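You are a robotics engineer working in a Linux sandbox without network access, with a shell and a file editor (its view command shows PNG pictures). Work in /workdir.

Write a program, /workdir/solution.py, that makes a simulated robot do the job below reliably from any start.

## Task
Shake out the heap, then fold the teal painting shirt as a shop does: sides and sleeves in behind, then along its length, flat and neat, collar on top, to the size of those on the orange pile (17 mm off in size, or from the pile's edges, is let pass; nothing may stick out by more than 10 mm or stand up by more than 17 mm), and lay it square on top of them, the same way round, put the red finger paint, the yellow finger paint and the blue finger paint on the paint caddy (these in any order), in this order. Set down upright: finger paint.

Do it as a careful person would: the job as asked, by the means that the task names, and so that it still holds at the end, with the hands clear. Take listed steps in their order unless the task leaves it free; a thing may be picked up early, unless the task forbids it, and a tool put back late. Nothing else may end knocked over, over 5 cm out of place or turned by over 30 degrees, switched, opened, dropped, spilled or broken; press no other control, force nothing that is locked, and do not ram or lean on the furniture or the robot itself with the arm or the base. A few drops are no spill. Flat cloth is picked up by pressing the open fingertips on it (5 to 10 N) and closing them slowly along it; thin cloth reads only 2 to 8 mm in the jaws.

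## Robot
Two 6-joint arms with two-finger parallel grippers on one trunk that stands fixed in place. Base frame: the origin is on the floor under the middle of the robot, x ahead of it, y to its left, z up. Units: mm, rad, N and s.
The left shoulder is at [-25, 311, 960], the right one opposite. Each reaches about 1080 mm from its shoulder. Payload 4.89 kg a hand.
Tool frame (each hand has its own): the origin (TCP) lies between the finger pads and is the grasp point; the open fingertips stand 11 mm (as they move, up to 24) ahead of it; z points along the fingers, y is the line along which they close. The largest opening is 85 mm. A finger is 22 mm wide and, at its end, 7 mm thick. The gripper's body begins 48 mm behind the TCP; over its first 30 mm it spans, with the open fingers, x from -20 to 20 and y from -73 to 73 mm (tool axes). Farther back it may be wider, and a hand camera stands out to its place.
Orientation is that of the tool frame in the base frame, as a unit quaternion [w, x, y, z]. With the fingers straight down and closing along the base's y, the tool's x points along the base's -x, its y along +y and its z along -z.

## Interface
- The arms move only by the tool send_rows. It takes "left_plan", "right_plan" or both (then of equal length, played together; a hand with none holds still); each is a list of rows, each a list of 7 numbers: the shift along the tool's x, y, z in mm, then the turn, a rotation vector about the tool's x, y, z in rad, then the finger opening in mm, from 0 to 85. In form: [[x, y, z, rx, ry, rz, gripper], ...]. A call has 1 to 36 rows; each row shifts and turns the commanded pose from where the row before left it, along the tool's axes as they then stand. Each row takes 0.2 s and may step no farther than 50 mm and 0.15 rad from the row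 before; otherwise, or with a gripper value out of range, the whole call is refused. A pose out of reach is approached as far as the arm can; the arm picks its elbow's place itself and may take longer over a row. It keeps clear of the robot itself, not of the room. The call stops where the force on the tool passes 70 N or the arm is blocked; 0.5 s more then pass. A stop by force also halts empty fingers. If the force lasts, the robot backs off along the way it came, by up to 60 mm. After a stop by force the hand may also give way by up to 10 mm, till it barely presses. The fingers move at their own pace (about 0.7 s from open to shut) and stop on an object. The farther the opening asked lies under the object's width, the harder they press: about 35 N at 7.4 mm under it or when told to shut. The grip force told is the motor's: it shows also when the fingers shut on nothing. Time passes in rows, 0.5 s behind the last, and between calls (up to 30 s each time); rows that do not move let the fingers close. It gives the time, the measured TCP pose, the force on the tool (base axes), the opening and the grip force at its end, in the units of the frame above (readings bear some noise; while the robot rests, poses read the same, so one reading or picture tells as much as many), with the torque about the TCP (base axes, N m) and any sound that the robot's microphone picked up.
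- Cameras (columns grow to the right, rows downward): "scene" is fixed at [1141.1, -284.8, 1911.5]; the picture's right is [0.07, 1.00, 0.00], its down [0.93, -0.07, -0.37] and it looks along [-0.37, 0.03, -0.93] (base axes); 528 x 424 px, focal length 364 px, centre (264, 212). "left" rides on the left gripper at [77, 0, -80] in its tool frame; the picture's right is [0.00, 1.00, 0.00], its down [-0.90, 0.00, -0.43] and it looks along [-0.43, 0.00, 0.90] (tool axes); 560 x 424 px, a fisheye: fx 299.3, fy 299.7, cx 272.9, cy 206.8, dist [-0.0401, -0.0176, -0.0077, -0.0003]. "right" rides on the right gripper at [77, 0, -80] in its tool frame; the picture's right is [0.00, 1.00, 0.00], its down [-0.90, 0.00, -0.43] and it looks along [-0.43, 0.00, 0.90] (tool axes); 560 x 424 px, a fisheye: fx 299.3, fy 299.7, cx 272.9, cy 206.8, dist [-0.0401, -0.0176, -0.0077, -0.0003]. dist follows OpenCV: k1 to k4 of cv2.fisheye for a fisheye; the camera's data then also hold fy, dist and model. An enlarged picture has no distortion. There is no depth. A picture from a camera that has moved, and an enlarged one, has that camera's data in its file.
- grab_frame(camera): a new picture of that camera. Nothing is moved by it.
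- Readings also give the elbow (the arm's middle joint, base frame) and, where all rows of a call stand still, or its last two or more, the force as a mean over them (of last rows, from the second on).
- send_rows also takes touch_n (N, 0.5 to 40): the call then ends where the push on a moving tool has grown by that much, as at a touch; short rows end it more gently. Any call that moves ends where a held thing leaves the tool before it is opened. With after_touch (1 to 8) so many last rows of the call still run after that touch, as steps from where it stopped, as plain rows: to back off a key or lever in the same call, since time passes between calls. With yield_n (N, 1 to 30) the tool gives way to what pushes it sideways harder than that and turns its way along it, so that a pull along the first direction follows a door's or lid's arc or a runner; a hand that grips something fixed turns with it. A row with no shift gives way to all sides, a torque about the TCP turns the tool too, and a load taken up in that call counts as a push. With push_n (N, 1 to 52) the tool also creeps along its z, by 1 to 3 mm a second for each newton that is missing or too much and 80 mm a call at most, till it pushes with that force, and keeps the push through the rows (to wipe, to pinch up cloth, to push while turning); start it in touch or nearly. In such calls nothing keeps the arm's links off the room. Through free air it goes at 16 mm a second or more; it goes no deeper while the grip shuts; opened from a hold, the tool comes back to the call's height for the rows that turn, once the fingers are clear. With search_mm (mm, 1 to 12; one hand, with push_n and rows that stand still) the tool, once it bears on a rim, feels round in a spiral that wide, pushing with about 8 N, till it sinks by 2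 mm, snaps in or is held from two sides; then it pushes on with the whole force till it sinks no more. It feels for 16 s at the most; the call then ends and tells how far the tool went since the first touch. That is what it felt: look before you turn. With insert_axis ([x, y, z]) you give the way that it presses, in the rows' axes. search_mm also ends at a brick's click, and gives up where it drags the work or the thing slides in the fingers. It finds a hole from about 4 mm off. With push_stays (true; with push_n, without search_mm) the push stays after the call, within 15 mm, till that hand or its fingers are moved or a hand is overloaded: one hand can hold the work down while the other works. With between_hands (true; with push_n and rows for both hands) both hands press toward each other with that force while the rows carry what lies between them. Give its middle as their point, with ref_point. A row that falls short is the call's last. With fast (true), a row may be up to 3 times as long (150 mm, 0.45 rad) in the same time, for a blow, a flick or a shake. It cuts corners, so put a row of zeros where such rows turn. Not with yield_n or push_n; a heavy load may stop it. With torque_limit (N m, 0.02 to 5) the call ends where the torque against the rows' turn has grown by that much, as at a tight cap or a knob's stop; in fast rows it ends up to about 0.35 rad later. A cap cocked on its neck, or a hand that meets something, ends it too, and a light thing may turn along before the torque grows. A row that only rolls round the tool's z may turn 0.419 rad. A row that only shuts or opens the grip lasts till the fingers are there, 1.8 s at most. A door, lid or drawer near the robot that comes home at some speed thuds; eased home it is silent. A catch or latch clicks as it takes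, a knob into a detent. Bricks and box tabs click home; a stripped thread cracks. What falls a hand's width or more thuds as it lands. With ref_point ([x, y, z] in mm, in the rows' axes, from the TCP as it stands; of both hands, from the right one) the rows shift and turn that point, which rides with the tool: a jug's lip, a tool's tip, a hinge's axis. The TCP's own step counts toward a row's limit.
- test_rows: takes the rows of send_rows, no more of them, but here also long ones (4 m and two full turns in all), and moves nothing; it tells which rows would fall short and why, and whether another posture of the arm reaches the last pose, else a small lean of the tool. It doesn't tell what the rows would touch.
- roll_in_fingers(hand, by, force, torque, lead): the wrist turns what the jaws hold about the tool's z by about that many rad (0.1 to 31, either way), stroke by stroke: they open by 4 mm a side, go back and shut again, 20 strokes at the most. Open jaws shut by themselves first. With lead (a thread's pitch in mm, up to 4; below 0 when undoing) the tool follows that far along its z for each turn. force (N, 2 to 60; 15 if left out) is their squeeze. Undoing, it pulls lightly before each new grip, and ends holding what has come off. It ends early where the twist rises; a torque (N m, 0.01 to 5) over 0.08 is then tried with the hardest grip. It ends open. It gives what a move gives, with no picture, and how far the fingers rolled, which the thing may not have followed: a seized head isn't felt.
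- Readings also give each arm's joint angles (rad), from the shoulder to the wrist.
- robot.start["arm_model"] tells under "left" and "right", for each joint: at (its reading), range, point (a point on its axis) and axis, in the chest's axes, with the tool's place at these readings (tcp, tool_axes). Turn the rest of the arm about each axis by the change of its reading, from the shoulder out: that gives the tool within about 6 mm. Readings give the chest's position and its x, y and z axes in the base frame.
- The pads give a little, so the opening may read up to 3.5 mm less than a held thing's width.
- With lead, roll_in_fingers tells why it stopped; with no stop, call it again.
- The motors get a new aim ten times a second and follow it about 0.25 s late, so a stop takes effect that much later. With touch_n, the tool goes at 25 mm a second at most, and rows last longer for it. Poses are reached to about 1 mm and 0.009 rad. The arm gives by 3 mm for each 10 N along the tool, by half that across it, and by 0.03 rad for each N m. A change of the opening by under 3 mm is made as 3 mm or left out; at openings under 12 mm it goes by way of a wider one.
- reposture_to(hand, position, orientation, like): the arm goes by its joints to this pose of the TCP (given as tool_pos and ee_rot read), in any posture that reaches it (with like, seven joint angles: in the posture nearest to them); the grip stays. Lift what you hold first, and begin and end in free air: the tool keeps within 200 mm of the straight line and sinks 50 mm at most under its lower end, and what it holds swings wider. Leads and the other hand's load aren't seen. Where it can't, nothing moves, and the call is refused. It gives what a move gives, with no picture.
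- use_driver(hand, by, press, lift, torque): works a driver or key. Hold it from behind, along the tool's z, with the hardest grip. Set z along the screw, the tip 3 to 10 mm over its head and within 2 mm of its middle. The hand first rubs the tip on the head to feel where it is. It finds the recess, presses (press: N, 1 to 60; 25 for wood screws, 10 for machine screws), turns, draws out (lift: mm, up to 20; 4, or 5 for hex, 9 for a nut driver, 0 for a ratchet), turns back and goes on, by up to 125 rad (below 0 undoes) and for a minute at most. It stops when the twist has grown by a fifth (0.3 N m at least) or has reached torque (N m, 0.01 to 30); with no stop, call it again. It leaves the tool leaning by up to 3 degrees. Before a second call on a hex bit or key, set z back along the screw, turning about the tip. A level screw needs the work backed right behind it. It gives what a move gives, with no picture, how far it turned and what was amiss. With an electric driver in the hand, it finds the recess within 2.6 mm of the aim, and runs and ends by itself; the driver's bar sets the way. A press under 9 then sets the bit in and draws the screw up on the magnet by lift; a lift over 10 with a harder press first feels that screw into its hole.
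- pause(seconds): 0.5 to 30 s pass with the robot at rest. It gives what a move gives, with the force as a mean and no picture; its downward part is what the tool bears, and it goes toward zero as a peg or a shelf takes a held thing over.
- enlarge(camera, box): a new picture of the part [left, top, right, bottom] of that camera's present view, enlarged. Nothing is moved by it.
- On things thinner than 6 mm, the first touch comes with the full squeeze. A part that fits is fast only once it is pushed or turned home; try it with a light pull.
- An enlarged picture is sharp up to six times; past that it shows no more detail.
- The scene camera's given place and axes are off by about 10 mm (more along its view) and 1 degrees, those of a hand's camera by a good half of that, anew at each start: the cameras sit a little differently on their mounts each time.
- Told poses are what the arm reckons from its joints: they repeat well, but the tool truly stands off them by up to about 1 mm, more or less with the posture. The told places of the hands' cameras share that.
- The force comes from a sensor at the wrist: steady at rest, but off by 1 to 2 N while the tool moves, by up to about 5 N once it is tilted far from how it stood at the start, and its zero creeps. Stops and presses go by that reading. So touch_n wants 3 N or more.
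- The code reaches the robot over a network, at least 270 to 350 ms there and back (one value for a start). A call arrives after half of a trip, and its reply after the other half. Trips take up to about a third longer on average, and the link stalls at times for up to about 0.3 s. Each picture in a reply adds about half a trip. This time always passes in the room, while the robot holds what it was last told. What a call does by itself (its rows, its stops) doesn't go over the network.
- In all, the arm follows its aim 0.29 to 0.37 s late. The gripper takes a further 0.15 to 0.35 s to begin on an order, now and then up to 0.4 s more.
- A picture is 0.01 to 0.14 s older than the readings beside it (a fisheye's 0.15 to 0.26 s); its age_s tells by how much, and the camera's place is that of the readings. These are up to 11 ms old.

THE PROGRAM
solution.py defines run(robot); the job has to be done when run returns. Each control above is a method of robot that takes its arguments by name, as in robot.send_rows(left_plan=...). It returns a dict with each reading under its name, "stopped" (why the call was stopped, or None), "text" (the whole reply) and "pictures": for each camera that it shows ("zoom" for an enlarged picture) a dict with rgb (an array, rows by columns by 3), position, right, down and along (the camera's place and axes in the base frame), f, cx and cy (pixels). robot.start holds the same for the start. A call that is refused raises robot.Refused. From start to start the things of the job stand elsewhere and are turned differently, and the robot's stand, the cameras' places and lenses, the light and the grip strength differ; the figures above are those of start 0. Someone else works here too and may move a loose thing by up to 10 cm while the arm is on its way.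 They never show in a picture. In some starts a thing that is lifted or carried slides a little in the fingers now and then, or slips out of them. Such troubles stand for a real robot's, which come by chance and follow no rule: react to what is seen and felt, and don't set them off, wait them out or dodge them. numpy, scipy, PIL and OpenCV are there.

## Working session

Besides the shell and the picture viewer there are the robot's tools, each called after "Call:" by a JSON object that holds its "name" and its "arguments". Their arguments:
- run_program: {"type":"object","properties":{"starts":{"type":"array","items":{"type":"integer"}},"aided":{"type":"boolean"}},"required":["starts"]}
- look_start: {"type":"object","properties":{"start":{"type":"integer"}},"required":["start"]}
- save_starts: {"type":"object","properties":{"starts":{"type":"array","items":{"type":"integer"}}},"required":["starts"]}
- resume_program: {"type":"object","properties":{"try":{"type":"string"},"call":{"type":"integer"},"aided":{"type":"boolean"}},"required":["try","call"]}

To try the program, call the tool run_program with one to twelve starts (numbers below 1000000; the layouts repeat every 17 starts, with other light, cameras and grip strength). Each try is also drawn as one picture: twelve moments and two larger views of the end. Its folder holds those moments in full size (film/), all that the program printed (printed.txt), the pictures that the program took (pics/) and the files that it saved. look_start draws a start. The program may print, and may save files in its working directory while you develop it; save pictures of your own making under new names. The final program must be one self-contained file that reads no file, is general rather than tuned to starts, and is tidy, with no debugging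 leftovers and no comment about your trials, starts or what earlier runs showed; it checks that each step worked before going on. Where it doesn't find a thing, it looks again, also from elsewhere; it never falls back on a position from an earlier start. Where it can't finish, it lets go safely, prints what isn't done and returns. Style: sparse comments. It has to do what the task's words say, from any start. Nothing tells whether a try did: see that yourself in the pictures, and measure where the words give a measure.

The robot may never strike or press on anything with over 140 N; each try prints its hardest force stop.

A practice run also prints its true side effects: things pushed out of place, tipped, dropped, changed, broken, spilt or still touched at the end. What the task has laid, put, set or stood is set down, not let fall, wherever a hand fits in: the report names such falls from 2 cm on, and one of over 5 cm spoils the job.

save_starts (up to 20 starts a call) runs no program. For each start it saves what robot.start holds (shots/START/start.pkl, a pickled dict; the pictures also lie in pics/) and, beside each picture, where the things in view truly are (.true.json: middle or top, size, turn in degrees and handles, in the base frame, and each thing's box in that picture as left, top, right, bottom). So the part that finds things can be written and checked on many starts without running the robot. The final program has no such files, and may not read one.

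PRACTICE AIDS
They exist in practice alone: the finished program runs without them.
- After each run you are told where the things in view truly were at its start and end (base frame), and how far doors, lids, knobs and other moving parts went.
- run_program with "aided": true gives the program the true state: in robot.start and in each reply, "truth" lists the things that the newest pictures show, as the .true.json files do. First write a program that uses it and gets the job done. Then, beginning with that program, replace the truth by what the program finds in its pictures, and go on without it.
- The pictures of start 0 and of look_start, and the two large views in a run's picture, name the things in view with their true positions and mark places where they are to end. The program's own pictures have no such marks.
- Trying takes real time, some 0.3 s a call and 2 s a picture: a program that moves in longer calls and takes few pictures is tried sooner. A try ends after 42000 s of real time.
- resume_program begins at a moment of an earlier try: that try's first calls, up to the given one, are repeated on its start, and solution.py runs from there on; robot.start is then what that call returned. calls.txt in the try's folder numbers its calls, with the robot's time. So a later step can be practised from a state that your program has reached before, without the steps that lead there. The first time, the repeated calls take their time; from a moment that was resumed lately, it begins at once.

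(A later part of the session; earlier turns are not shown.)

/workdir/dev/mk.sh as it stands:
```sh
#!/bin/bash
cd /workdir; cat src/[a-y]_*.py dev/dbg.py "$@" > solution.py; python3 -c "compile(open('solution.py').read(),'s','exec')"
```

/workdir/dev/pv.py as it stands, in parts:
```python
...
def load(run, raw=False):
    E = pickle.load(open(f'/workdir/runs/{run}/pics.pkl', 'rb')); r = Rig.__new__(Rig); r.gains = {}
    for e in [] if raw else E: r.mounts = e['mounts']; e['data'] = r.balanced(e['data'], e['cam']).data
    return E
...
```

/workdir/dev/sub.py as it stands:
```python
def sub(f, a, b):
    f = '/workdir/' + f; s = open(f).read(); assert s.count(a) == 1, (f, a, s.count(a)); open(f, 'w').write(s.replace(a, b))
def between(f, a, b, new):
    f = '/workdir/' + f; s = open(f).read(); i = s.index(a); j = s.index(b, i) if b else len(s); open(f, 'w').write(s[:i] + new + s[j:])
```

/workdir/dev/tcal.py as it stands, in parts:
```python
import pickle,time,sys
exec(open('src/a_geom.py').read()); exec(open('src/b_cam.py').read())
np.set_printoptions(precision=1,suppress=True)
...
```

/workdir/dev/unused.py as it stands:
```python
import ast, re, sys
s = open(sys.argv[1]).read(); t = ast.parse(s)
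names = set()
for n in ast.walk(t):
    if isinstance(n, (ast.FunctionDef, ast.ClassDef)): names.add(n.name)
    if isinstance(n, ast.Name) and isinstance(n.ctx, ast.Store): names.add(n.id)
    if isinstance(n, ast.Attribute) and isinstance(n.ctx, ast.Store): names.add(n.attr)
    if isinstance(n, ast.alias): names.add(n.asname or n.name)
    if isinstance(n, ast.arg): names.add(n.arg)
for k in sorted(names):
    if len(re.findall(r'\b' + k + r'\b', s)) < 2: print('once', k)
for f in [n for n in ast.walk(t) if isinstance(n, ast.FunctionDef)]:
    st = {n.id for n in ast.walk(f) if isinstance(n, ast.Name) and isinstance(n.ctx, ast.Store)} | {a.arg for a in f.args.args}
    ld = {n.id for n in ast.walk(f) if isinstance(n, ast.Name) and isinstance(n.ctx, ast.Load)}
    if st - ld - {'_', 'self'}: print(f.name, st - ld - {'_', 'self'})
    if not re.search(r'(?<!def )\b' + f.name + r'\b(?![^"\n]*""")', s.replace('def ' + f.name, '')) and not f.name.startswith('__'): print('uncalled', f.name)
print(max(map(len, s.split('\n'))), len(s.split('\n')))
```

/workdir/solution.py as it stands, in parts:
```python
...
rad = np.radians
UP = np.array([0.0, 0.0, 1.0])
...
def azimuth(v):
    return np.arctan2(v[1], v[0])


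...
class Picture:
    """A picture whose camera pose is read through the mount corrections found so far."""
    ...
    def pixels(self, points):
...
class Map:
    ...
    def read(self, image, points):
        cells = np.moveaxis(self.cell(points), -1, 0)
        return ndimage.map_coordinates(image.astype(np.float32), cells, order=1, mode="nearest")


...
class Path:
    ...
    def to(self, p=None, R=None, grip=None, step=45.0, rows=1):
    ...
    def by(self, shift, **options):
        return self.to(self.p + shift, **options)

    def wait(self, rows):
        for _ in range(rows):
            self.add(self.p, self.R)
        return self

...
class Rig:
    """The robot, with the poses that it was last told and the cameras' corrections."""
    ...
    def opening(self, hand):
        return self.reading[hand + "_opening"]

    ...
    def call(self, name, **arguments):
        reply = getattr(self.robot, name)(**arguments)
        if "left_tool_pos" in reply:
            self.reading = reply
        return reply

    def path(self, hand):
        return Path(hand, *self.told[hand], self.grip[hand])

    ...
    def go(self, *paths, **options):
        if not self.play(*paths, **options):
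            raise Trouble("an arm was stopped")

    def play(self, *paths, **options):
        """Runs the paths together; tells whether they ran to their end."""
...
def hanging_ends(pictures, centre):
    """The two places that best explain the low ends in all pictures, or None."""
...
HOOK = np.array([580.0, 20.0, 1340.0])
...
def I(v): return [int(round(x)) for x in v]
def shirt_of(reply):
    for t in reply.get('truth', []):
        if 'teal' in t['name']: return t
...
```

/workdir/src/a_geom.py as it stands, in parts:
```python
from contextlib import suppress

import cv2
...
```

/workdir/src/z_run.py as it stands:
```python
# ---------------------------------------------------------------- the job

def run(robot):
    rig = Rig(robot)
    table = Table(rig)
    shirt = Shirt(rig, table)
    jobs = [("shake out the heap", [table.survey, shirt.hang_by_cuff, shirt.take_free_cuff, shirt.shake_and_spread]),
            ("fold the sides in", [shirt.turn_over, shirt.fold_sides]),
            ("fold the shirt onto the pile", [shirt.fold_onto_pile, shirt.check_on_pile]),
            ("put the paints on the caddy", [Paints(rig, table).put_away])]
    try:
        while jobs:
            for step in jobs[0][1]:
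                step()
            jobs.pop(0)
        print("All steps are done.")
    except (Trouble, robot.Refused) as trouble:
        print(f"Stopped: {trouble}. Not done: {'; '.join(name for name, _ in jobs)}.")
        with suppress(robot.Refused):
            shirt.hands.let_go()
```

Call:
{"name": "run_program", "arguments": {"starts": [340,349,354,352,351], "aided": true}}

```text
start 340: the program ran to its end; ended at 63 s after 26 calls; force stops 0; side effects: none; picture: runs/037_start340/film.png
truly, at the start (base frame, mm): teal painting shirt middle [737.0, 237.0, 772.0], its own corners (two of the hem, then the upper outer ends) [[652.0, 223.0, 742.0], [729.0, 241.0, 741.0], [783.0, 137.0, 741.0], [681.0, 311.0, 741.0]], the middle of its top edge [826.0, 207.0, 742.0], 21% lying open; finger paint middle [767.0, -667.0, 772.0], turned -73.0 degrees; paint caddy middle [957.0, -681.0, 761.0], turned 20.0 degrees; finger paint middle [787.0, -749.0, 772.0], turned -73.0 degrees; finger paint middle [666.0, -760.0, 769.0], turned -111.0 degrees
truly, at the end (base frame, mm): teal painting shirt middle [790.0, -240.0, 760.0], its own corners (two of the hem, then the upper outer ends) [[619.0, -114.0, 742.0], [768.0, -283.0, 746.0], [804.0, -313.0, 768.0], [745.0, -136.0, 741.0]], the middle of its top edge [827.0, -359.0, 749.0], 29% lying open; finger paint middle [767.0, -667.0, 772.0], turned -73.0 degrees; paint caddy middle [957.0, -681.0, 761.0], turned 20.0 degrees; finger paint middle [787.0, -749.0, 772.0], turned -73.0 degrees; finger paint middle [666.0, -760.0, 769.0], turned -111.0 degrees; folded painting shirt middle [891.0, -37.0, 771.0], turned -90.0 degrees; folded painting shirt middle [902.0, -45.0, 750.0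], turned -92.0 degrees; paint board middle [817.0, -695.0, 743.0], turned -73.0 degrees
Stopped: forced. Not done: shake out the heap; fold the sides in; fold the shirt onto the pile; put the paints on the caddy.

start 349: the program ran to its end; ended at 84 s after 38 calls; force stops 0; side effects: none; picture: runs/037_start349/film.png
truly, at the start (base frame, mm): teal painting shirt middle [815.0, 247.0, 772.0], its own corners (two of the hem, then the upper outer ends) [[731.0, 228.0, 742.0], [807.0, 250.0, 741.0], [868.0, 149.0, 741.0], [755.0, 318.0, 741.0]], the middle of its top edge [906.0, 222.0, 742.0], 20% lying open; finger paint middle [768.0, -658.0, 772.0], turned -9.0 degrees; paint caddy middle [871.0, -707.0, 761.0], turned -87.0 degrees; finger paint middle [748.0, -755.0, 772.0], turned -87.0 degrees; finger paint middle [679.0, -714.0, 772.0], turned -87.0 degrees; paint board middle [791.0, -711.0, 743.0], turned -87.0 degrees
truly, at the end (base frame, mm): teal painting shirt middle [707.0, -279.0, 752.0], its own corners (two of the hem, then the upper outer ends) [[541.0, -214.0, 677.0], [662.0, -211.0, 742.0], [809.0, -323.0, 770.0], [555.0, -252.0, 688.0]], the middle of its top edge [754.0, -354.0, 742.0], 26% lying open; finger paint middle [768.0, -658.0, 772.0], turned -9.0 degrees; paint caddy middle [871.0, -707.0, 761.0], turned -87.0 degrees; finger paint middle [748.0, -755.0, 772.0], turned -87.0 degrees; finger paint middle [679.0, -714.0, 772.0], turned -87.0 degrees; folded painting shirt middle [915.0, -22.0, 771.0], turned -111.0 degrees; folded painting shirt middle [921.0, -30.0, 750.0], turned -113.0 degrees; paint board middle [791.0, -711.0, 743.0], turned -87.0 degrees
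Stopped: forced. Not done: shake out the heap; fold the sides in; fold the shirt onto the pile; put the paints on the caddy.

start 354: the program ran to its end; ended at 198 s after 67 calls; force stops 0; side effects: none; picture: runs/037_start354/film.png
truly, at the start (base frame, mm): teal painting shirt middle [787.0, 341.0, 772.0], its own corners (two of the hem, then the upper outer ends) [[703.0, 322.0, 742.0], [779.0, 344.0, 741.0], [839.0, 243.0, 741.0], [728.0, 412.0, 741.0]], the middle of its top edge [878.0, 316.0, 742.0], 21% lying open; finger paint middle [757.0, -604.0, 772.0], turned 29.0 degrees; paint caddy middle [925.0, -622.0, 761.0], turned -106.0 degrees; finger paint middle [756.0, -699.0, 772.0], turned -81.0 degrees; finger paint middle [683.0, -666.0, 772.0], turned -81.0 degrees; folded painting shirt middle [886.0, 71.0, 771.0], turned -104.0 degrees; folded painting shirt middle [893.0, 60.0, 750.0], turned -107.0 degrees
truly, at the end (base frame, mm): teal painting shirt middle [795.0, -218.0, 763.0], its own corners (two of the hem, then the upper outer ends) [[736.0, -223.0, 750.0], [793.0, -294.0, 751.0], [843.0, -209.0, 741.0], [813.0, -232.0, 754.0]], the middle of its top edge [791.0, -213.0, 744.0], 21% lying open; finger paint middle [757.0, -604.0, 772.0], turned 29.0 degrees; paint caddy middle [925.0, -622.0, 761.0], turned -106.0 degrees; finger paint middle [756.0, -699.0, 772.0], turned -81.0 degrees; finger paint middle [683.0, -666.0, 772.0], turned -81.0 degrees; folded painting shirt middle [886.0, 71.0, 771.0], turned -104.0 degrees; folded painting shirt middle [893.0, 60.0, 750.0], turned -107.0 degrees
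Stopped: forced. Not done: fold the shirt onto the pile; put the paints on the caddy.

start 352: the program ran to its end; ended at 57 s after 26 calls; force stops 0; side effects: none; picture: runs/037_start352/film.png
truly, at the start (base frame, mm): teal painting shirt middle [799.0, 245.0, 772.0], its own corners (two of the hem, then the upper outer ends) [[714.0, 229.0, 742.0], [791.0, 249.0, 741.0], [847.0, 146.0, 741.0], [742.0, 318.0, 741.0]], the middle of its top edge [889.0, 217.0, 742.0], 21% lying open; finger paint middle [727.0, -703.0, 772.0], turned -71.0 degrees; paint caddy middle [907.0, -658.0, 761.0], turned -124.0 degrees; finger paint middle [742.0, -774.0, 772.0], turned 54.0 degrees; finger paint middle [672.0, -764.0, 772.0], turned -71.0 degrees
truly, at the end (base frame, mm): teal painting shirt middle [799.0, 245.0, 772.0], its own corners (two of the hem, then the upper outer ends) [[714.0, 229.0, 742.0], [791.0, 249.0, 741.0], [847.0, 146.0, 741.0], [742.0, 318.0, 741.0]], the middle of its top edge [889.0, 217.0, 742.0], 21% lying open; finger paint middle [727.0, -703.0, 772.0], turned -71.0 degrees; paint caddy middle [908.0, -658.0, 761.0], turned -124.0 degrees; finger paint middle [742.0, -774.0, 772.0], turned 54.0 degrees; finger paint middle [946.0, -652.0, 775.0], turned -58.0 degrees; paint board middle [778.0, -729.0, 743.0], turned -71.0 degrees
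Stopped: forced. Not done: put the paints on the caddy.

start 351: the program ran to its end; ended at 423 s after 150 calls; force stops 0; side effects: none; picture: runs/037_start351/film.png
truly, at the start (base frame, mm): teal painting shirt middle [817.0, 239.0, 772.0], its own corners (two of the hem, then the upper outer ends) [[734.0, 215.0, 742.0], [808.0, 242.0, 741.0], [875.0, 145.0, 741.0], [752.0, 306.0, 741.0]], the middle of its top edge [909.0, 220.0, 742.0], 20% lying open; finger paint middle [752.0, -688.0, 772.0], turned -82.0 degrees; paint caddy middle [954.0, -719.0, 761.0], turned -12.0 degrees; finger paint middle [780.0, -766.0, 772.0], turned 47.0 degrees; finger paint middle [606.0, -757.0, 760.0], turned -91.0 degrees; paint board middle [798.0, -724.0, 743.0], turned -82.0 degrees
truly, at the end (base frame, mm): teal painting shirt middle [830.0, -49.0, 798.0], its own corners (two of the hem, then the upper outer ends) [[896.0, -18.0, 804.0], [892.0, -96.0, 794.0], [900.0, -47.0, 783.0], [893.0, -94.0, 803.0]], the middle of its top edge [941.0, -69.0, 783.0], 29% lying open; finger paint middle [988.0, -697.0, 774.0], turned -93.0 degrees; paint caddy middle [954.0, -719.0, 761.0], turned -12.0 degrees; finger paint middle [923.0, -740.0, 779.0], turned 73.0 degrees; finger paint middle [977.0, -757.0, 775.0], turned -20.0 degrees; paint board middle [798.0, -724.0, 743.0], turned -82.0 degrees; folded painting shirt middle [837.0, -50.0, 771.0], turned -105.0 degrees; folded painting shirt middle [844.0, -62.0, 750.0], turned -107.0 degrees
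The folded shirt measures 239 x 205 mm and lies within 8 mm of the pile's edges.
All steps are done.
```

```bash
cd /workdir; python3 - <<'E'
exec(open('/workdir/dev/sub.py').read())
sub('src/z_run.py', 'except (Trouble, robot.Refused) as trouble:', 'except (Trouble, ValueError, robot.Refused) as trouble:')
sub('src/a_geom.py', 'from contextlib import suppress\n', '''"""Shakes out the teal shirt, folds it onto the orange pile and stands the finger paints in the caddy."""

from contextlib import suppress
''')
E
cat > dev/final.sh <<'E'
cd /workdir; python3 - <<'P'
import glob
open('solution.py', 'w').write('\n\n\n'.join(open(f).read().strip() for f in sorted(glob.glob('src/[a-z]_*.py'))) + '\n')
P
python3 dev/unused.py solution.py; python3 -c "import solution"; md5sum solution.py
E
bash dev/final.sh; grep -n "#" solution.py | cut -c1-170; grep -n "truth\|open(\|pickle\|log(\|TAG" solution.py; python3 - <<'E'
import re
s=open('/workdir/solution.py').read()
print(len(re.findall(r'\n\n\n\n',s)), [m.start() for m in re.finditer(r'[^\n]\n\n?(def|class) ',s) if '# ---' not in s[m.start()-90:m.start()+1]])
E
cp -r src old/src_038
```

```text
uncalled run
139 1423
4066134566e86b5ebac60e63c3b615ec  solution.py
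25:# ---------------------------------------------------------------- geometry
133:# ---------------------------------------------------------------- pictures
236:# ---------------------------------------------------------------- calibration on the table's grain
250:    # The grain runs mostly one way; weighting the changes along it pins down both directions.
307:# ---------------------------------------------------------------- motion
326:            # A large roll goes the way that the wrist's range allows.
446:# ---------------------------------------------------------------- finding things
645:        # Paint in the shade often doesn't show, so missing it costs little there.
776:# ---------------------------------------------------------------- handling cloth
908:            # The fingertips advance as they shut, so the hand gives way.
967:# ---------------------------------------------------------------- the shirt
1119:        # A leaning hand draws the collar toward the fold as it straightens.
1129:        # The collar may come to lie on the pile's corner where the left hand would not reach the strip's middle otherwise.
1157:        # The right hand reaches a far pile better if it pinches leaning the way it will have to stretch.
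1174:        # What the hands cannot reach is made up by swinging the hanging ends forward as they come down.
1200:        # Turning the hands toward each other (splay) keeps the hanging sides closed; too much of it pleats them.
1209:        # Laying it again widens it, which helps only where the shoulders lie too narrow or aside.
1224:# ---------------------------------------------------------------- the paints
1289:                # Jaws that close along a pot's lean set it straight.
1403:# ---------------------------------------------------------------- the job
243:    tone = np.log(rgb[..., 1:].astype(np.float32).sum(-1) + 20)
680:    tone = np.log(picture.sample(places).astype(np.float32)[..., :2].sum(-1) + 30)
0 [8458]
```

```bash
cd /workdir; python3 -c "s=open('solution.py').read(); print(repr(s[8400:8500]))"; python3 - <<'E'
import re
f='/workdir/src/b_cam.py'; s=open(f).read(); s=re.sub(r'([^\n-])\n\n?((?:def|class) )', r'\1\n\n\n\2', s); open(f,'w').write(s)
E
bash dev/final.sh
```

```text
"-------------------------- calibration on the table's grain\n\ndef grain(picture, grid):\n    rgb = pic"
uncalled run
139 1424
3111b0d7f87327a4da5ae5c17dc5344f  solution.py
```

Call:
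{"name": "run_program", "arguments": {"starts": [357,358,359,360,361,362,363,364,365,366,367,368]}}

```text
start 357: the program ran to its end; ended at 288 s after 113 calls; force stops 0; side effects: none; picture: runs/038_start357/film.png
truly, at the start (base frame, mm): teal painting shirt middle [737.0, 237.0, 772.0], its own corners (two of the hem, then the upper outer ends) [[652.0, 223.0, 742.0], [729.0, 241.0, 741.0], [783.0, 137.0, 741.0], [681.0, 311.0, 741.0]], the middle of its top edge [826.0, 207.0, 742.0], 21% lying open; finger paint middle [767.0, -667.0, 772.0], turned -73.0 degrees; paint caddy middle [957.0, -681.0, 761.0], turned 20.0 degrees; finger paint middle [787.0, -749.0, 772.0], turned -73.0 degrees; finger paint middle [666.0, -760.0, 769.0], turned -111.0 degrees
truly, at the end (base frame, mm): teal painting shirt middle [885.0, -43.0, 795.0], its own corners (two of the hem, then the upper outer ends) [[962.0, 8.0, 804.0], [973.0, -83.0, 788.0], [948.0, -25.0, 788.0], [926.0, -79.0, 807.0]], the middle of its top edge [994.0, -38.0, 783.0], 28% lying open; finger paint middle [941.0, -717.0, 777.0], turned -74.0 degrees; paint caddy middle [957.0, -681.0, 761.0], turned 20.0 degrees; finger paint middle [976.0, -647.0, 777.0], turned -53.0 degrees; finger paint middle [997.0, -696.0, 777.0], turned -98.0 degrees; paint board middle [817.0, -695.0, 743.0], turned -73.0 degrees; folded painting shirt middle [889.0, -36.0, 771.0], turned -91.0 degrees
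The folded shirt measures 230 x 203 mm and lies within 17 mm of the pile's edges.
That is not as neat as was asked.
All steps are done.

start 358: the program ran to its end; ended at 340 s after 127 calls; force stops 0; side effects: none; picture: runs/038_start358/film.png
truly, at the start (base frame, mm): teal painting shirt middle [866.0, 495.0, 772.0], its own corners (two of the hem, then the upper outer ends) [[781.0, 479.0, 742.0], [858.0, 499.0, 741.0], [914.0, 396.0, 741.0], [809.0, 568.0, 741.0]], the middle of its top edge [956.0, 467.0, 742.0], 20% lying open; finger paint middle [833.0, -443.0, 772.0], turned -97.0 degrees; paint caddy middle [1002.0, -512.0, 761.0], turned -17.0 degrees; finger paint middle [825.0, -535.0, 772.0], turned -80.0 degrees; finger paint middle [757.0, -474.0, 772.0], turned -97.0 degrees; folded painting shirt middle [926.0, 199.0, 771.0], turned -89.0 degrees; folded painting shirt middle [937.0, 191.0, 750.0], turned -92.0 degrees
truly, at the end (base frame, mm): teal painting shirt middle [921.0, 199.0, 797.0], its own corners (two of the hem, then the upper outer ends) [[993.0, 266.0, 793.0], [990.0, 161.0, 798.0], [980.0, 226.0, 788.0], [976.0, 158.0, 806.0]], the middle of its top edge [1033.0, 195.0, 783.0], 28% lying open; finger paint middle [970.0, -532.0, 777.0], turned -104.0 degrees; paint caddy middle [1002.0, -512.0, 761.0], turned -17.0 degrees; finger paint middle [1021.0, -546.0, 777.0], turned -73.0 degrees; finger paint middle [1039.0, -496.0, 777.0], turned -92.0 degrees; paint board middle [868.0, -489.0, 743.0], turned -97.0 degrees; folded painting shirt middle [926.0, 199.0, 771.0], turned -89.0 degrees; folded painting shirt middle [937.0, 191.0, 750.0], turned -92.0 degrees
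The folded shirt measures 228 x 200 mm and lies within 11 mm of the pile's edges.
All steps are done.

start 359: the program ran to its end; ended at 327 s after 128 calls; force stops 0; side effects: none; picture: runs/038_start359/film.png
truly, at the start (base frame, mm): teal painting shirt middle [747.0, 443.0, 772.0], its own corners (two of the hem, then the upper outer ends) [[660.0, 436.0, 742.0], [739.0, 448.0, 741.0], [785.0, 340.0, 741.0], [697.0, 522.0, 741.0]], the middle of its top edge [833.0, 407.0, 742.0], 21% lying open; finger paint middle [770.0, -502.0, 772.0], turned -99.0 degrees; paint caddy middle [947.0, -587.0, 761.0], turned -26.0 degrees; finger paint middle [768.0, -584.0, 772.0], turned 72.0 degrees; finger paint middle [692.0, -531.0, 772.0], turned -99.0 degrees; paint board middle [803.0, -550.0, 743.0], turned -99.0 degrees; folded painting shirt middle [907.0, 173.0, 771.0], turned -84.0 degrees
truly, at the end (base frame, mm): teal painting shirt middle [896.0, 169.0, 801.0], its own corners (two of the hem, then the upper outer ends) [[964.0, 214.0, 807.0], [986.0, 149.0, 800.0], [949.0, 194.0, 804.0], [930.0, 117.0, 815.0]], the middle of its top edge [991.0, 179.0, 783.0], 25% lying open; finger paint middle [966.0, -626.0, 775.0], turned -51.0 degrees; paint caddy middle [949.0, -588.0, 761.0], turned -26.0 degrees; finger paint middle [987.0, -574.0, 774.0], turned 76.0 degrees; finger paint middle [936.0, -548.0, 778.0], turned -105.0 degrees; paint board middle [803.0, -550.0, 743.0], turned -99.0 degrees
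The folded shirt measures 215 x 193 mm and lies within 16 mm of the pile's edges.
All steps are done.

start 360: the program ran to its end; ended at 312 s after 118 calls; force stops 0; side effects: none; picture: runs/038_start360/film.png
truly, at the start (base frame, mm): teal painting shirt middle [861.0, 192.0, 772.0], its own corners (two of the hem, then the upper outer ends) [[777.0, 173.0, 742.0], [853.0, 195.0, 741.0], [914.0, 95.0, 741.0], [801.0, 263.0, 741.0]], the middle of its top edge [952.0, 168.0, 742.0], 20% lying open; finger paint middle [779.0, -731.0, 772.0], turned -67.0 degrees; paint caddy middle [933.0, -715.0, 761.0], turned 94.0 degrees; finger paint middle [807.0, -811.0, 772.0], turned -67.0 degrees; finger paint middle [726.0, -816.0, 772.0], turned 31.0 degrees; folded painting shirt middle [901.0, -95.0, 771.0], turned -97.0 degrees
truly, at the end (base frame, mm): teal painting shirt middle [896.0, -88.0, 799.0], its own corners (two of the hem, then the upper outer ends) [[986.0, -61.0, 809.0], [959.0, -154.0, 801.0], [950.0, -57.0, 802.0], [971.0, -101.0, 808.0]], the middle of its top edge [989.0, -100.0, 783.0], 26% lying open; finger paint middle [962.0, -745.0, 777.0], turned -69.0 degrees; paint caddy middle [933.0, -715.0, 761.0], turned 94.0 degrees; finger paint middle [960.0, -685.0, 777.0], turned -49.0 degrees; finger paint middle [910.0, -747.0, 777.0], turned 48.0 degrees; paint board middle [833.0, -754.0, 743.0], turned -67.0 degrees; folded painting shirt middle [898.0, -96.0, 771.0], turned -100.0 degrees; folded painting shirt middle [907.0, -110.0, 750.0], turned -103.0 degrees
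The folded shirt measures 223 x 191 mm and lies within 8 mm of the pile's edges.
All steps are done.

start 361: the program ran to its end; ended at 320 s after 115 calls; force stops 0; side effects: none; picture: runs/038_start361/film.png
truly, at the start (base frame, mm): teal painting shirt middle [735.0, 435.0, 772.0], its own corners (two of the hem, then the upper outer ends) [[650.0, 420.0, 742.0], [727.0, 438.0, 741.0], [783.0, 335.0, 741.0], [678.0, 509.0, 741.0]], the middle of its top edge [824.0, 406.0, 742.0], 21% lying open; finger paint middle [741.0, -501.0, 772.0], turned -84.0 degrees; paint caddy middle [944.0, -533.0, 760.0], turned 70.0 degrees; finger paint middle [744.0, -585.0, 772.0], turned -84.0 degrees; finger paint middle [673.0, -548.0, 772.0], turned -84.0 degrees; paint board middle [785.0, -539.0, 743.0], turned -84.0 degrees
truly, at the end (base frame, mm): teal painting shirt middle [912.0, 182.0, 797.0], its own corners (two of the hem, then the upper outer ends) [[987.0, 238.0, 802.0], [989.0, 198.0, 792.0], [957.0, 224.0, 796.0], [981.0, 161.0, 804.0]], the middle of its top edge [1015.0, 192.0, 783.0], 27% lying open; finger paint middle [982.0, -516.0, 774.0], turned -84.0 degrees; paint caddy middle [944.0, -533.0, 760.0], turned 70.0 degrees; finger paint middle [930.0, -497.0, 777.0], turned -74.0 degrees; finger paint middle [963.0, -568.0, 775.0], turned -76.0 degrees; paint board middle [785.0, -539.0, 743.0], turned -84.0 degrees
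The folded shirt measures 228 x 203 mm and lies within 7 mm of the pile's edges.
All steps are done.

start 362: the program ran to its end; ended at 302 s after 113 calls; force stops 0; side effects: none; picture: runs/038_start362/film.png
truly, at the start (base frame, mm): teal painting shirt middle [789.0, 138.0, 772.0], its own corners (two of the hem, then the upper outer ends) [[702.0, 131.0, 742.0], [781.0, 143.0, 741.0], [828.0, 35.0, 741.0], [738.0, 217.0, 741.0]], the middle of its top edge [876.0, 103.0, 742.0], 21% lying open; finger paint middle [776.0, -796.0, 772.0], turned -80.0 degrees; paint caddy middle [929.0, -868.0, 761.0], turned -69.0 degrees; finger paint middle [773.0, -866.0, 772.0], turned -163.0 degrees; finger paint middle [595.0, -793.0, 759.0], turned 88.0 degrees
truly, at the end (base frame, mm): teal painting shirt middle [828.0, -131.0, 795.0], its own corners (two of the hem, then the upper outer ends) [[872.0, -63.0, 808.0], [920.0, -112.0, 790.0], [869.0, -68.0, 793.0], [892.0, -136.0, 801.0]], the middle of its top edge [919.0, -79.0, 783.0], 27% lying open; finger paint middle [944.0, -830.0, 777.0], turned -74.0 degrees; paint caddy middle [929.0, -868.0, 761.0], turned -69.0 degrees; finger paint middle [904.0, -903.0, 777.0], turned 152.0 degrees; finger paint middle [967.0, -885.0, 777.0], turned -103.0 degrees; paint board middle [796.0, -838.0, 743.0], turned -97.0 degrees; folded painting shirt middle [831.0, -131.0, 771.0], turned -61.0 degrees; folded painting shirt middle [845.0, -136.0, 750.0], turned -64.0 degrees
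The folded shirt measures 229 x 200 mm and lies within 6 mm of the pile's edges.
All steps are done.

start 363: the program ran to its end; ended at 335 s after 123 calls; force stops 0; side effects: none; picture: runs/038_start363/film.png
truly, at the start (base frame, mm): teal painting shirt middle [748.0, 143.0, 772.0], its own corners (two of the hem, then the upper outer ends) [[663.0, 130.0, 742.0], [740.0, 147.0, 741.0], [793.0, 42.0, 741.0], [694.0, 218.0, 741.0]], the middle of its top edge [837.0, 112.0, 742.0], 20% lying open; finger paint middle [736.0, -816.0, 772.0], turned -80.0 degrees; paint caddy middle [917.0, -851.0, 761.0], turned 50.0 degrees; finger paint middle [746.0, -899.0, 772.0], turned -80.0 degrees; finger paint middle [643.0, -857.0, 772.0], turned -31.0 degrees
truly, at the end (base frame, mm): teal painting shirt middle [889.0, -113.0, 798.0], its own corners (two of the hem, then the upper outer ends) [[965.0, -47.0, 804.0], [968.0, -113.0, 803.0], [945.0, -89.0, 799.0], [959.0, -132.0, 809.0]], the middle of its top edge [994.0, -104.0, 784.0], 28% lying open; finger paint middle [914.0, -814.0, 777.0], turned -67.0 degrees; paint caddy middle [917.0, -851.0, 761.0], turned 50.0 degrees; finger paint middle [919.0, -892.0, 777.0], turned -77.0 degrees; finger paint middle [957.0, -845.0, 777.0], turned -15.0 degrees; paint board middle [783.0, -850.0, 743.0], turned -80.0 degrees
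The folded shirt measures 230 x 202 mm and lies within 13 mm of the pile's edges.
All steps are done.

start 364: the program ran to its end; ended at 317 s after 116 calls; force stops 0; side effects: none; picture: runs/038_start364/film.png
truly, at the start (base frame, mm): teal painting shirt middle [791.0, 491.0, 772.0], its own corners (two of the hem, then the upper outer ends) [[707.0, 469.0, 742.0], [783.0, 494.0, 741.0], [847.0, 396.0, 741.0], [728.0, 560.0, 741.0]], the middle of its top edge [883.0, 470.0, 742.0], 20% lying open; finger paint middle [820.0, -420.0, 772.0], turned 118.0 degrees; paint caddy middle [992.0, -460.0, 761.0], turned -66.0 degrees; finger paint middle [828.0, -525.0, 772.0], turned 102.0 degrees; finger paint middle [718.0, -490.0, 772.0], turned 100.0 degrees; paint board middle [861.0, -464.0, 743.0], turned -75.0 degrees
truly, at the end (base frame, mm): teal painting shirt middle [892.0, 200.0, 797.0], its own corners (two of the hem, then the upper outer ends) [[952.0, 270.0, 798.0], [967.0, 187.0, 797.0], [939.0, 230.0, 788.0], [936.0, 173.0, 807.0]], the middle of its top edge [995.0, 234.0, 783.0], 28% lying open; finger paint middle [1028.0, -479.0, 777.0], turned 115.0 degrees; paint caddy middle [992.0, -460.0, 761.0], turned -66.0 degrees; finger paint middle [1004.0, -425.0, 777.0], turned 115.0 degrees; finger paint middle [975.0, -498.0, 777.0], turned 103.0 degrees; paint board middle [861.0, -464.0, 743.0], turned -75.0 degrees; folded painting shirt middle [898.0, 203.0, 771.0], turned -76.0 degrees; folded painting shirt middle [912.0, 205.0, 750.0], turned -78.0 degrees
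The folded shirt measures 232 x 199 mm and lies within 8 mm of the pile's edges.
All steps are done.

start 365: the program ran to its end; ended at 308 s after 121 calls; force stops 0; side effects: none; picture: runs/038_start365/film.png
truly, at the start (base frame, mm): teal painting shirt middle [802.0, 238.0, 772.0], its own corners (two of the hem, then the upper outer ends) [[716.0, 232.0, 742.0], [794.0, 243.0, 741.0], [839.0, 135.0, 741.0], [753.0, 318.0, 741.0]], the middle of its top edge [888.0, 201.0, 742.0], 21% lying open; finger paint middle [736.0, -733.0, 772.0], turned -7.0 degrees; paint caddy middle [873.0, -754.0, 761.0], turned -126.0 degrees; finger paint middle [725.0, -792.0, 772.0], turned -92.0 degrees; finger paint middle [649.0, -728.0, 772.0], turned 156.0 degrees
truly, at the end (base frame, mm): teal painting shirt middle [867.0, -9.0, 796.0], its own corners (two of the hem, then the upper outer ends) [[966.0, 24.0, 799.0], [949.0, -63.0, 797.0], [930.0, 19.0, 803.0], [911.0, -57.0, 808.0]], the middle of its top edge [969.0, -40.0, 788.0], 27% lying open; finger paint middle [868.0, -706.0, 777.0], turned 97.0 degrees; paint caddy middle [875.0, -752.0, 761.0], turned -127.0 degrees; finger paint middle [914.0, -744.0, 777.0], turned -130.0 degrees; finger paint middle [877.0, -790.0, 777.0], turned 152.0 degrees; paint board middle [771.0, -752.0, 743.0], turned -92.0 degrees; folded painting shirt middle [872.0, -14.0, 771.0], turned -101.0 degrees; folded painting shirt middle [880.0, -27.0, 750.0], turned -104.0 degrees
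The folded shirt measures 223 x 195 mm and lies within 5 mm of the pile's edges.
All steps are done.

start 366: the program ran to its end; ended at 300 s after 115 calls; force stops 0; side effects: none; picture: runs/038_start366/film.png
truly, at the start (base frame, mm): teal painting shirt middle [815.0, 247.0, 772.0], its own corners (two of the hem, then the upper outer ends) [[731.0, 228.0, 742.0], [807.0, 250.0, 741.0], [868.0, 149.0, 741.0], [755.0, 318.0, 741.0]], the middle of its top edge [906.0, 222.0, 742.0], 20% lying open; finger paint middle [768.0, -658.0, 772.0], turned -9.0 degrees; paint caddy middle [871.0, -707.0, 761.0], turned -87.0 degrees; finger paint middle [748.0, -755.0, 772.0], turned -87.0 degrees; finger paint middle [679.0, -714.0, 772.0], turned -87.0 degrees; folded painting shirt middle [915.0, -22.0, 771.0], turned -111.0 degrees
truly, at the end (base frame, mm): teal painting shirt middle [912.0, -22.0, 795.0], its own corners (two of the hem, then the upper outer ends) [[982.0, -9.0, 799.0], [985.0, -89.0, 794.0], [957.0, -29.0, 787.0], [948.0, -85.0, 796.0]], the middle of its top edge [1012.0, -67.0, 783.0], 27% lying open; finger paint middle [844.0, -741.0, 777.0], turned 6.0 degrees; paint caddy middle [871.0, -707.0, 761.0], turned -87.0 degrees; finger paint middle [899.0, -678.0, 777.0], turned -121.0 degrees; finger paint middle [900.0, -736.0, 777.0], turned -74.0 degrees; paint board middle [791.0, -711.0, 743.0], turned -87.0 degrees
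The folded shirt measures 232 x 190 mm and lies within 5 mm of the pile's edges.
All steps are done.

start 367: the program ran to its end; ended at 293 s after 114 calls; force stops 0; side effects: none; picture: runs/038_start367/film.png
truly, at the start (base frame, mm): teal painting shirt middle [850.0, 389.0, 772.0], its own corners (two of the hem, then the upper outer ends) [[765.0, 371.0, 742.0], [841.0, 392.0, 741.0], [901.0, 291.0, 741.0], [790.0, 461.0, 741.0]], the middle of its top edge [940.0, 363.0, 742.0], 21% lying open; finger paint middle [819.0, -537.0, 772.0], turned -110.0 degrees; paint caddy middle [911.0, -600.0, 761.0], turned -121.0 degrees; finger paint middle [786.0, -614.0, 772.0], turned -110.0 degrees; finger paint middle [699.0, -552.0, 772.0], turned 154.0 degrees
truly, at the end (base frame, mm): teal painting shirt middle [894.0, 131.0, 797.0], its own corners (two of the hem, then the upper outer ends) [[972.0, 179.0, 801.0], [965.0, 75.0, 791.0], [948.0, 159.0, 803.0], [942.0, 82.0, 807.0]], the middle of its top edge [999.0, 113.0, 783.0], 26% lying open; finger paint middle [904.0, -559.0, 777.0], turned -90.0 degrees; paint caddy middle [911.0, -600.0, 761.0], turned -121.0 degrees; finger paint middle [922.0, -640.0, 777.0], turned -134.0 degrees; finger paint middle [951.0, -590.0, 777.0], turned 151.0 degrees; paint board middle [843.0, -590.0, 743.0], turned -110.0 degrees; folded painting shirt middle [899.0, 122.0, 771.0], turned -99.0 degrees; folded painting shirt middle [908.0, 108.0, 750.0], turned -102.0 degrees
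The folded shirt measures 226 x 200 mm and lies within 10 mm of the pile's edges.
All steps are done.

start 368: the program ran to its end; ended at 84 s after 39 calls; force stops 0; side effects: none; picture: runs/038_start368/film.png
truly, at the start (base frame, mm): teal painting shirt middle [817.0, 239.0, 772.0], its own corners (two of the hem, then the upper outer ends) [[734.0, 215.0, 742.0], [808.0, 242.0, 741.0], [875.0, 145.0, 741.0], [752.0, 306.0, 741.0]], the middle of its top edge [909.0, 220.0, 742.0], 20% lying open; finger paint middle [752.0, -688.0, 772.0], turned -82.0 degrees; paint caddy middle [954.0, -719.0, 761.0], turned -12.0 degrees; finger paint middle [780.0, -766.0, 772.0], turned 47.0 degrees; finger paint middle [606.0, -757.0, 760.0], turned -91.0 degrees
truly, at the end (base frame, mm): teal painting shirt middle [893.0, -404.0, 759.0], its own corners (two of the hem, then the upper outer ends) [[895.0, -581.0, 742.0], [735.0, -385.0, 753.0], [906.0, -165.0, 759.0], [917.0, -573.0, 768.0]], the middle of its top edge [860.0, -368.0, 746.0], 39% lying open; finger paint middle [752.0, -688.0, 772.0], turned -82.0 degrees; paint caddy middle [954.0, -719.0, 761.0], turned -12.0 degrees; finger paint middle [780.0, -766.0, 772.0], turned 47.0 degrees; finger paint middle [606.0, -757.0, 760.0], turned -91.0 degrees; paint board middle [798.0, -724.0, 743.0], turned -82.0 degrees; folded painting shirt middle [827.0, -45.0, 771.0], turned -106.0 degrees; folded painting shirt middle [843.0, -61.0, 750.0], turned -108.0 degrees
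Stopped: the shirt does not lie as it should. Not done: fold the sides in; fold the shirt onto the pile; put the paints on the caddy.
```

```bash
cd /workdir; ls runs/038_start368 runs/038_start368/pics | head -80 | tr '\n' ' '; cut -c1-210 runs/038_start368/calls.txt | sed -n 20,42p
```

```text
runs/038_start368: calls.txt film film.png pics printed.txt solution.py  runs/038_start368/pics: 000_left.json 000_left.png 000_right.json 000_right.png 000_scene.json 000_scene.png 001_scene.json 001_scene.png 002_zoom.json 002_zoom.png 003_zoom.json 003_zoom.png 005_left.json 005_left.png 007_right.json 007_right.png 009_left.json 009_left.png 010_right.json 010_right.png 013_left.json 013_left.png 014_right.json 014_right.png 017_zoom.json 017_zoom.png 018_scene.json 018_scene.png 019_zoom.json 019_zoom.png 022_left.json 022_left.png 032_right.json 032_right.png 034_right.json 034_right.png 037_right.json 037_right.png 039_right.json 039_right.png 049_zoom.json 049_zoom.png 050_zoom.json 050_zoom.png 20 30.6 s send_rows
21 31.9 s send_rows
22 37.8 s send_rows
23 45.0 s send_rows
24 46.5 s send_rows
25 46.8 s grab_frame
26 49.0 s send_rows
27 49.3 s grab_frame
28 51.6 s send_rows
29 51.8 s grab_frame
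30 54.1 s send_rows
31 54.4 s grab_frame
32 58.5 s send_rows
33 61.8 s send_rows
34 67.2 s send_rows
35 70.1 s send_rows
36 79.3 s send_rows
37 83.2 s send_rows
38 83.5 s enlarge
39 83.9 s enlarge
```

View /workdir/runs/038_start368/film.png

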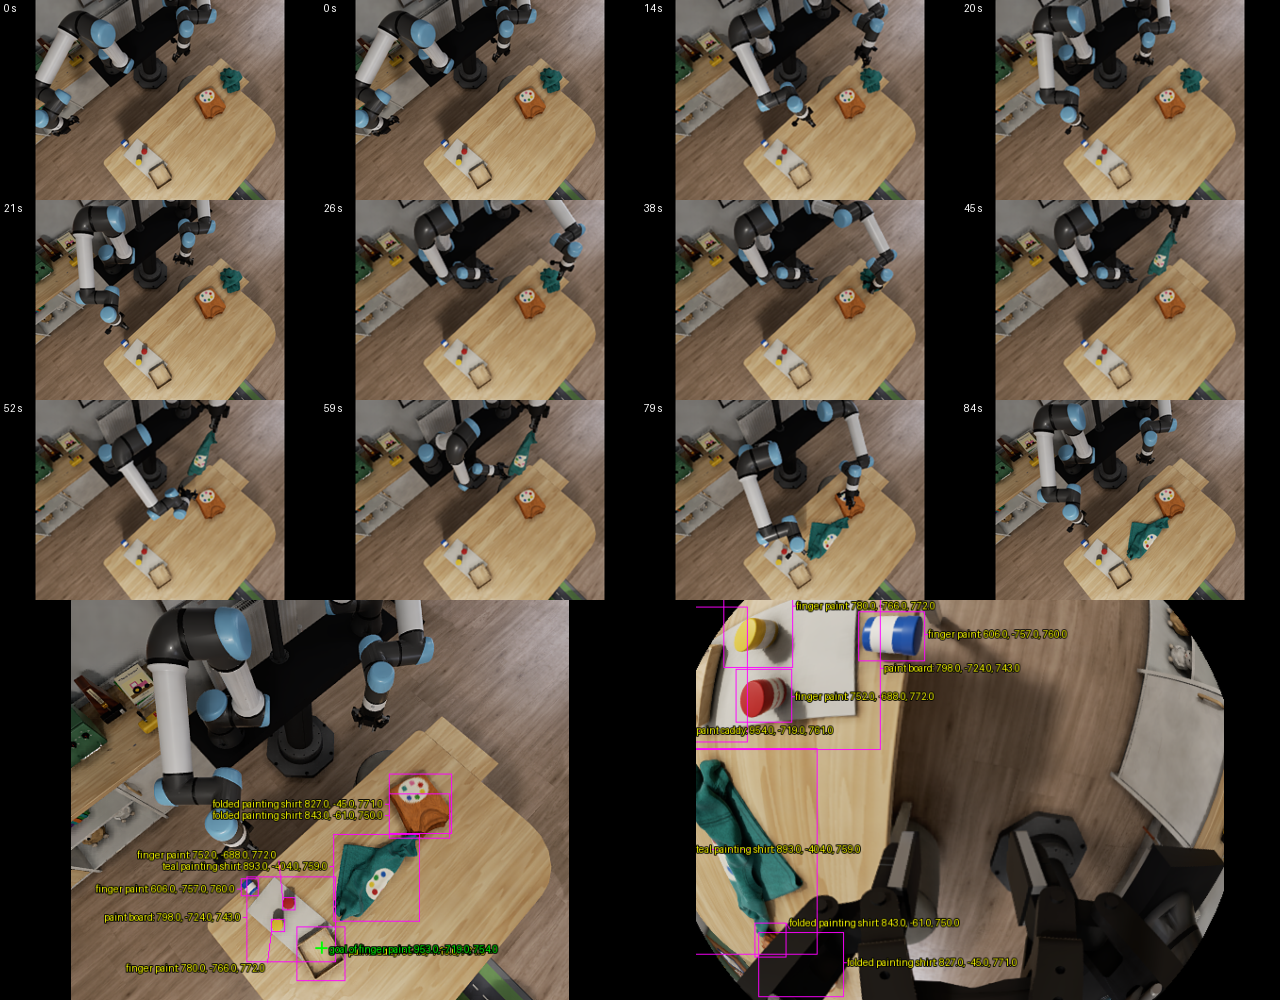

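```bash
cd /workdir; cat > dev/raw.py <<'E'
import json, glob, sys, numpy as np
from PIL import Image, ImageDraw
exec(open('/workdir/solution.py').read())
def raw(run, name, mounts=None):
    d = json.load(open(f'/workdir/runs/{run}/pics/{name}.json')); d['rgb'] = np.array(Image.open(f'/workdir/runs/{run}/pics/{name}.png').convert('RGB'))
    cam = name.split('_')[1].replace('zoom', 'scene'); return Picture(d, cam, mounts or {cam: np.zeros(6)})
E
cat > /tmp/t.py <<'E'
exec(open('/workdir/dev/raw.py').read())
r = '038_start368'; ps = [raw(r, n + '_right') for n in ('032', '034', '037', '039')]
ends = hanging_ends(ps, HOOK - 480 * UP); print(ends.round()); gap = ends[0] - ends[1]; print(np.degrees(azimuth(gap)), np.cos(azimuth(gap) - rad(20) + rad(75)) + gap[2] / 30)
ims = []
for p in ps:
    im = Image.fromarray(p.rgb); d = ImageDraw.Draw(im)
    for e, c in zip(ends, ('red', 'yellow')): u, v = p.pixels(e); d.ellipse([u - 4, v - 4, u + 4, v + 4], outline=c)
    ims.append(np.array(im)[:300, 130:430])
Image.fromarray(np.concatenate(ims, 1)).save('/workdir/pics/y.png')
E
python3 /tmp/t.py
```

```text
[[590.  34. 814.]
 [540. -19. 841.]]
46.7111718985546 -1.1066493412020721
```

View /workdir/pics/y.png

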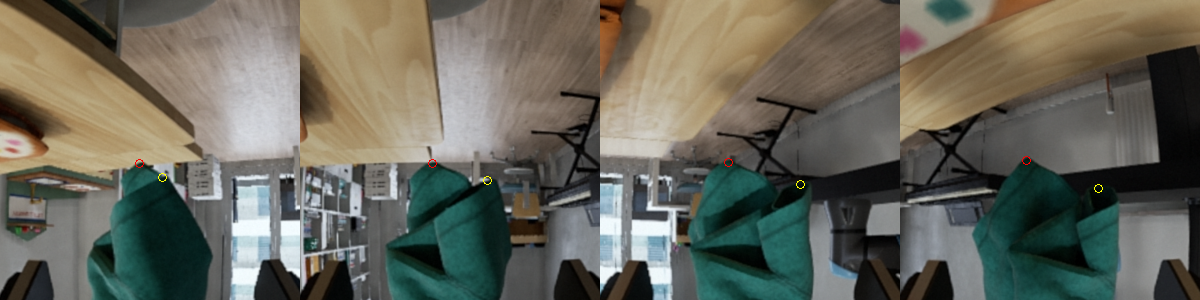

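```bash
cd /workdir; ls runs/038_start368/film; python3 - <<'E'
from PIL import Image; import glob, numpy as np
fs = sorted(glob.glob('/workdir/runs/038_start368/film/*')); ims = [Image.open(f).convert('RGB') for f in fs]; print([i.size for i in ims])
w, h = ims[0].size
def crop(i): return np.array(ims[i].crop((int(.3*w), int(.0*h), int(.95*w), int(.85*h))).resize((520, 544), Image.LANCZOS))
Image.fromarray(np.concatenate([crop(i) for i in (8, 9, 10)], 1)).save('/workdir/pics/y.png')
E
head -c 600 runs/038_start368/calls.txt
```

```text
00_0s.png
01_0s.png
02_14s.png
03_20s.png
04_21s.png
05_26s.png
06_38s.png
07_45s.png
08_52s.png
09_59s.png
10_79s.png
11_84s.png
[(640, 400), (640, 400), (640, 400), (640, 400), (640, 400), (640, 400), (640, 400), (640, 400), (640, 400), (640, 400), (640, 400), (640, 400)]
1 0.2 s grab_frame
2 0.6 s enlarge
3 1.0 s enlarge
4 5.1 s send_rows
5 5.4 s grab_frame
6 5.8 s grab_frame
7 9.5 s send_rows
8 9.7 s grab_frame
9 10.2 s grab_frame
10 14.0 s send_rows
11 14.3 s grab_frame
12 14.7 s grab_frame
13 20.1 s send_rows
14 20.4 s enlarge
15 20.8 s grab_frame
16 21.3 s enlarge
17 26.0 s send_rows
18 26.3 s grab_frame
19 28.3 s send_rows
20 30.6 s send_rows
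21 31.9 s send_rows
22 37.8 s send_rows
23 45.0 s send_rows
24 46.5 s send_rows
25 46.8 s grab_frame
26 49.0 s send_rows
27 49.3 s grab_frame
28 51.6 s send_rows
29 51.8 s grab_frame
30 54.1 s send_rows
31 54.4 s gra
```

View /workdir/pics/y.png

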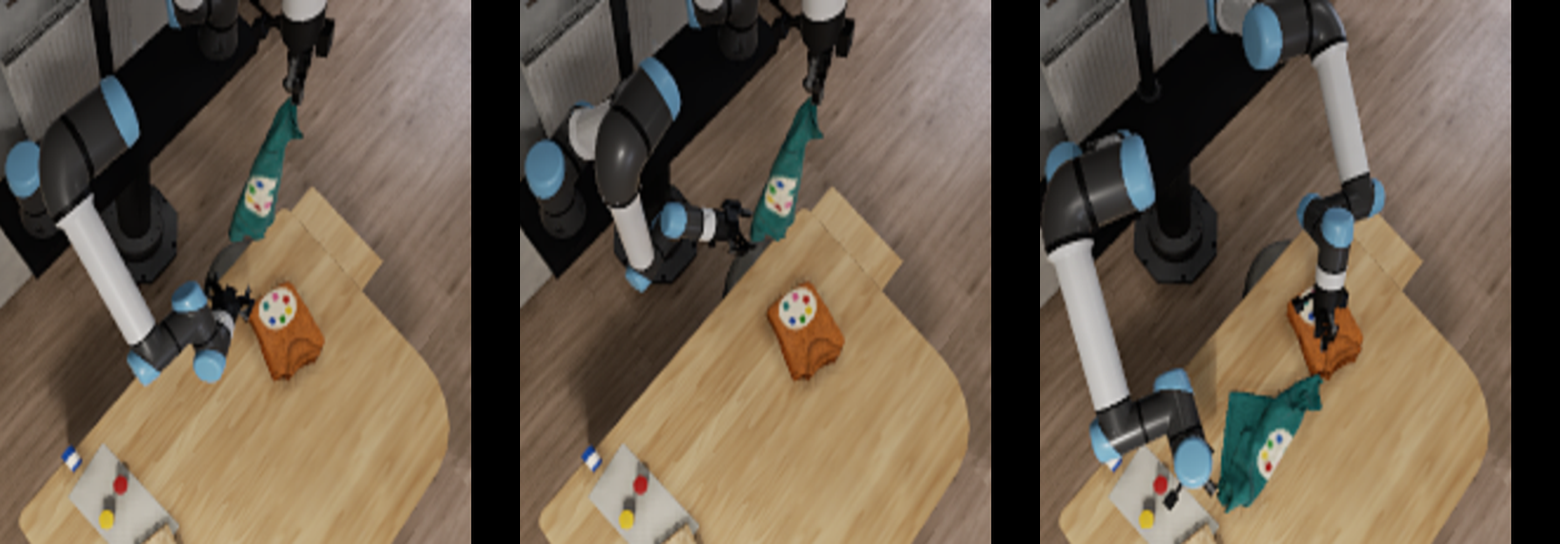

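```bash
cd /workdir; cp solution.py old/final_038.py; cat > dev/x7.py <<'E'
def run(robot):
    rig = Rig(robot); rig.grip = {'left': 0.0, 'right': 78.0}; rig.gains = {c: np.ones(3) for c in ('scene', 'left', 'right')}
    def show(tag):
        T = shirt_of(rig.call('grab_frame', camera='right')) or shirt_of(rig.call('grab_frame', camera='scene'))
        p, R = rig.told['right']; print(tag, I(p), 'az', round(np.degrees(azimuth(R[:, 2]))), 'open', rig.opening('left'), rig.opening('right'), [I(c) for c in T['own_corners'] + [T['neck']]], [I((c - p) @ R) for c in T['own_corners']])
    show('open'); rig.play(rig.path('right').to(grip=0)); show('shut')
    rig.go(rig.path('right').by([-30, -120, 60]).wait(3)); show('away')
E
dev/mk.sh dev/x7.py
```

```text
(no output)
```

Call:
{"name": "resume_program", "arguments": {"try": "038_start368", "call": 32, "aided": true}}

```text
start 368: the program ran to its end; ended at 66 s after 5 calls; force stops 0; side effects: paint shirt is still touched; picture: runs/039_start368/film.png
truly, at the start (base frame, mm): teal painting shirt middle [817.0, 239.0, 772.0], its own corners (two of the hem, then the upper outer ends) [[734.0, 215.0, 742.0], [808.0, 242.0, 741.0], [875.0, 145.0, 741.0], [752.0, 306.0, 741.0]], the middle of its top edge [909.0, 220.0, 742.0], 20% lying open; finger paint middle [752.0, -688.0, 772.0], turned -82.0 degrees; paint caddy middle [954.0, -719.0, 761.0], turned -12.0 degrees; finger paint middle [780.0, -766.0, 772.0], turned 47.0 degrees; finger paint middle [606.0, -757.0, 760.0], turned -91.0 degrees
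truly, at the end (base frame, mm): teal painting shirt middle [553.0, -41.0, 1052.0], its own corners (two of the hem, then the upper outer ends) [[541.0, -110.0, 850.0], [541.0, -84.0, 990.0], [585.0, 22.0, 1303.0], [528.0, -124.0, 909.0]], the middle of its top edge [546.0, 27.0, 1077.0], 12% lying open; finger paint middle [752.0, -688.0, 772.0], turned -82.0 degrees; paint caddy middle [954.0, -719.0, 761.0], turned -12.0 degrees; finger paint middle [780.0, -766.0, 772.0], turned 47.0 degrees; finger paint middle [606.0, -757.0, 760.0], turned -91.0 degrees; folded painting shirt middle [837.0, -50.0, 771.0], turned -105.0 degrees; folded painting shirt middle [844.0, -62.0, 750.0], turned -107.0 degrees
open [543, -26, 863] az 55 open 3.5 78.1 [[594, 37, 811], [557, -22, 972], [586, 23, 1304], [550, -1, 850], [570, 81, 1084]] [[13, -6, 95], [-104, -9, -36], [-428, -8, -127], [1, 8, 27]]
shut [543, -26, 863] az 55 open 3.5 3.8 [[596, 36, 811], [550, -23, 972], [586, 22, 1304], [558, -4, 848], [569, 81, 1084]] [[13, -9, 95], [-102, -4, -40], [-427, -8, -127], [2, 0, 30]]
away [513, -146, 923] az 55 open 3.5 3.8 [[541, -110, 850], [541, -84, 990], [585, 22, 1303], [528, -124, 908], [547, 27, 1077]] [[47, -3, 72], [-89, 12, 32], [-420, 36, 3], [2, 0, 30]]
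```

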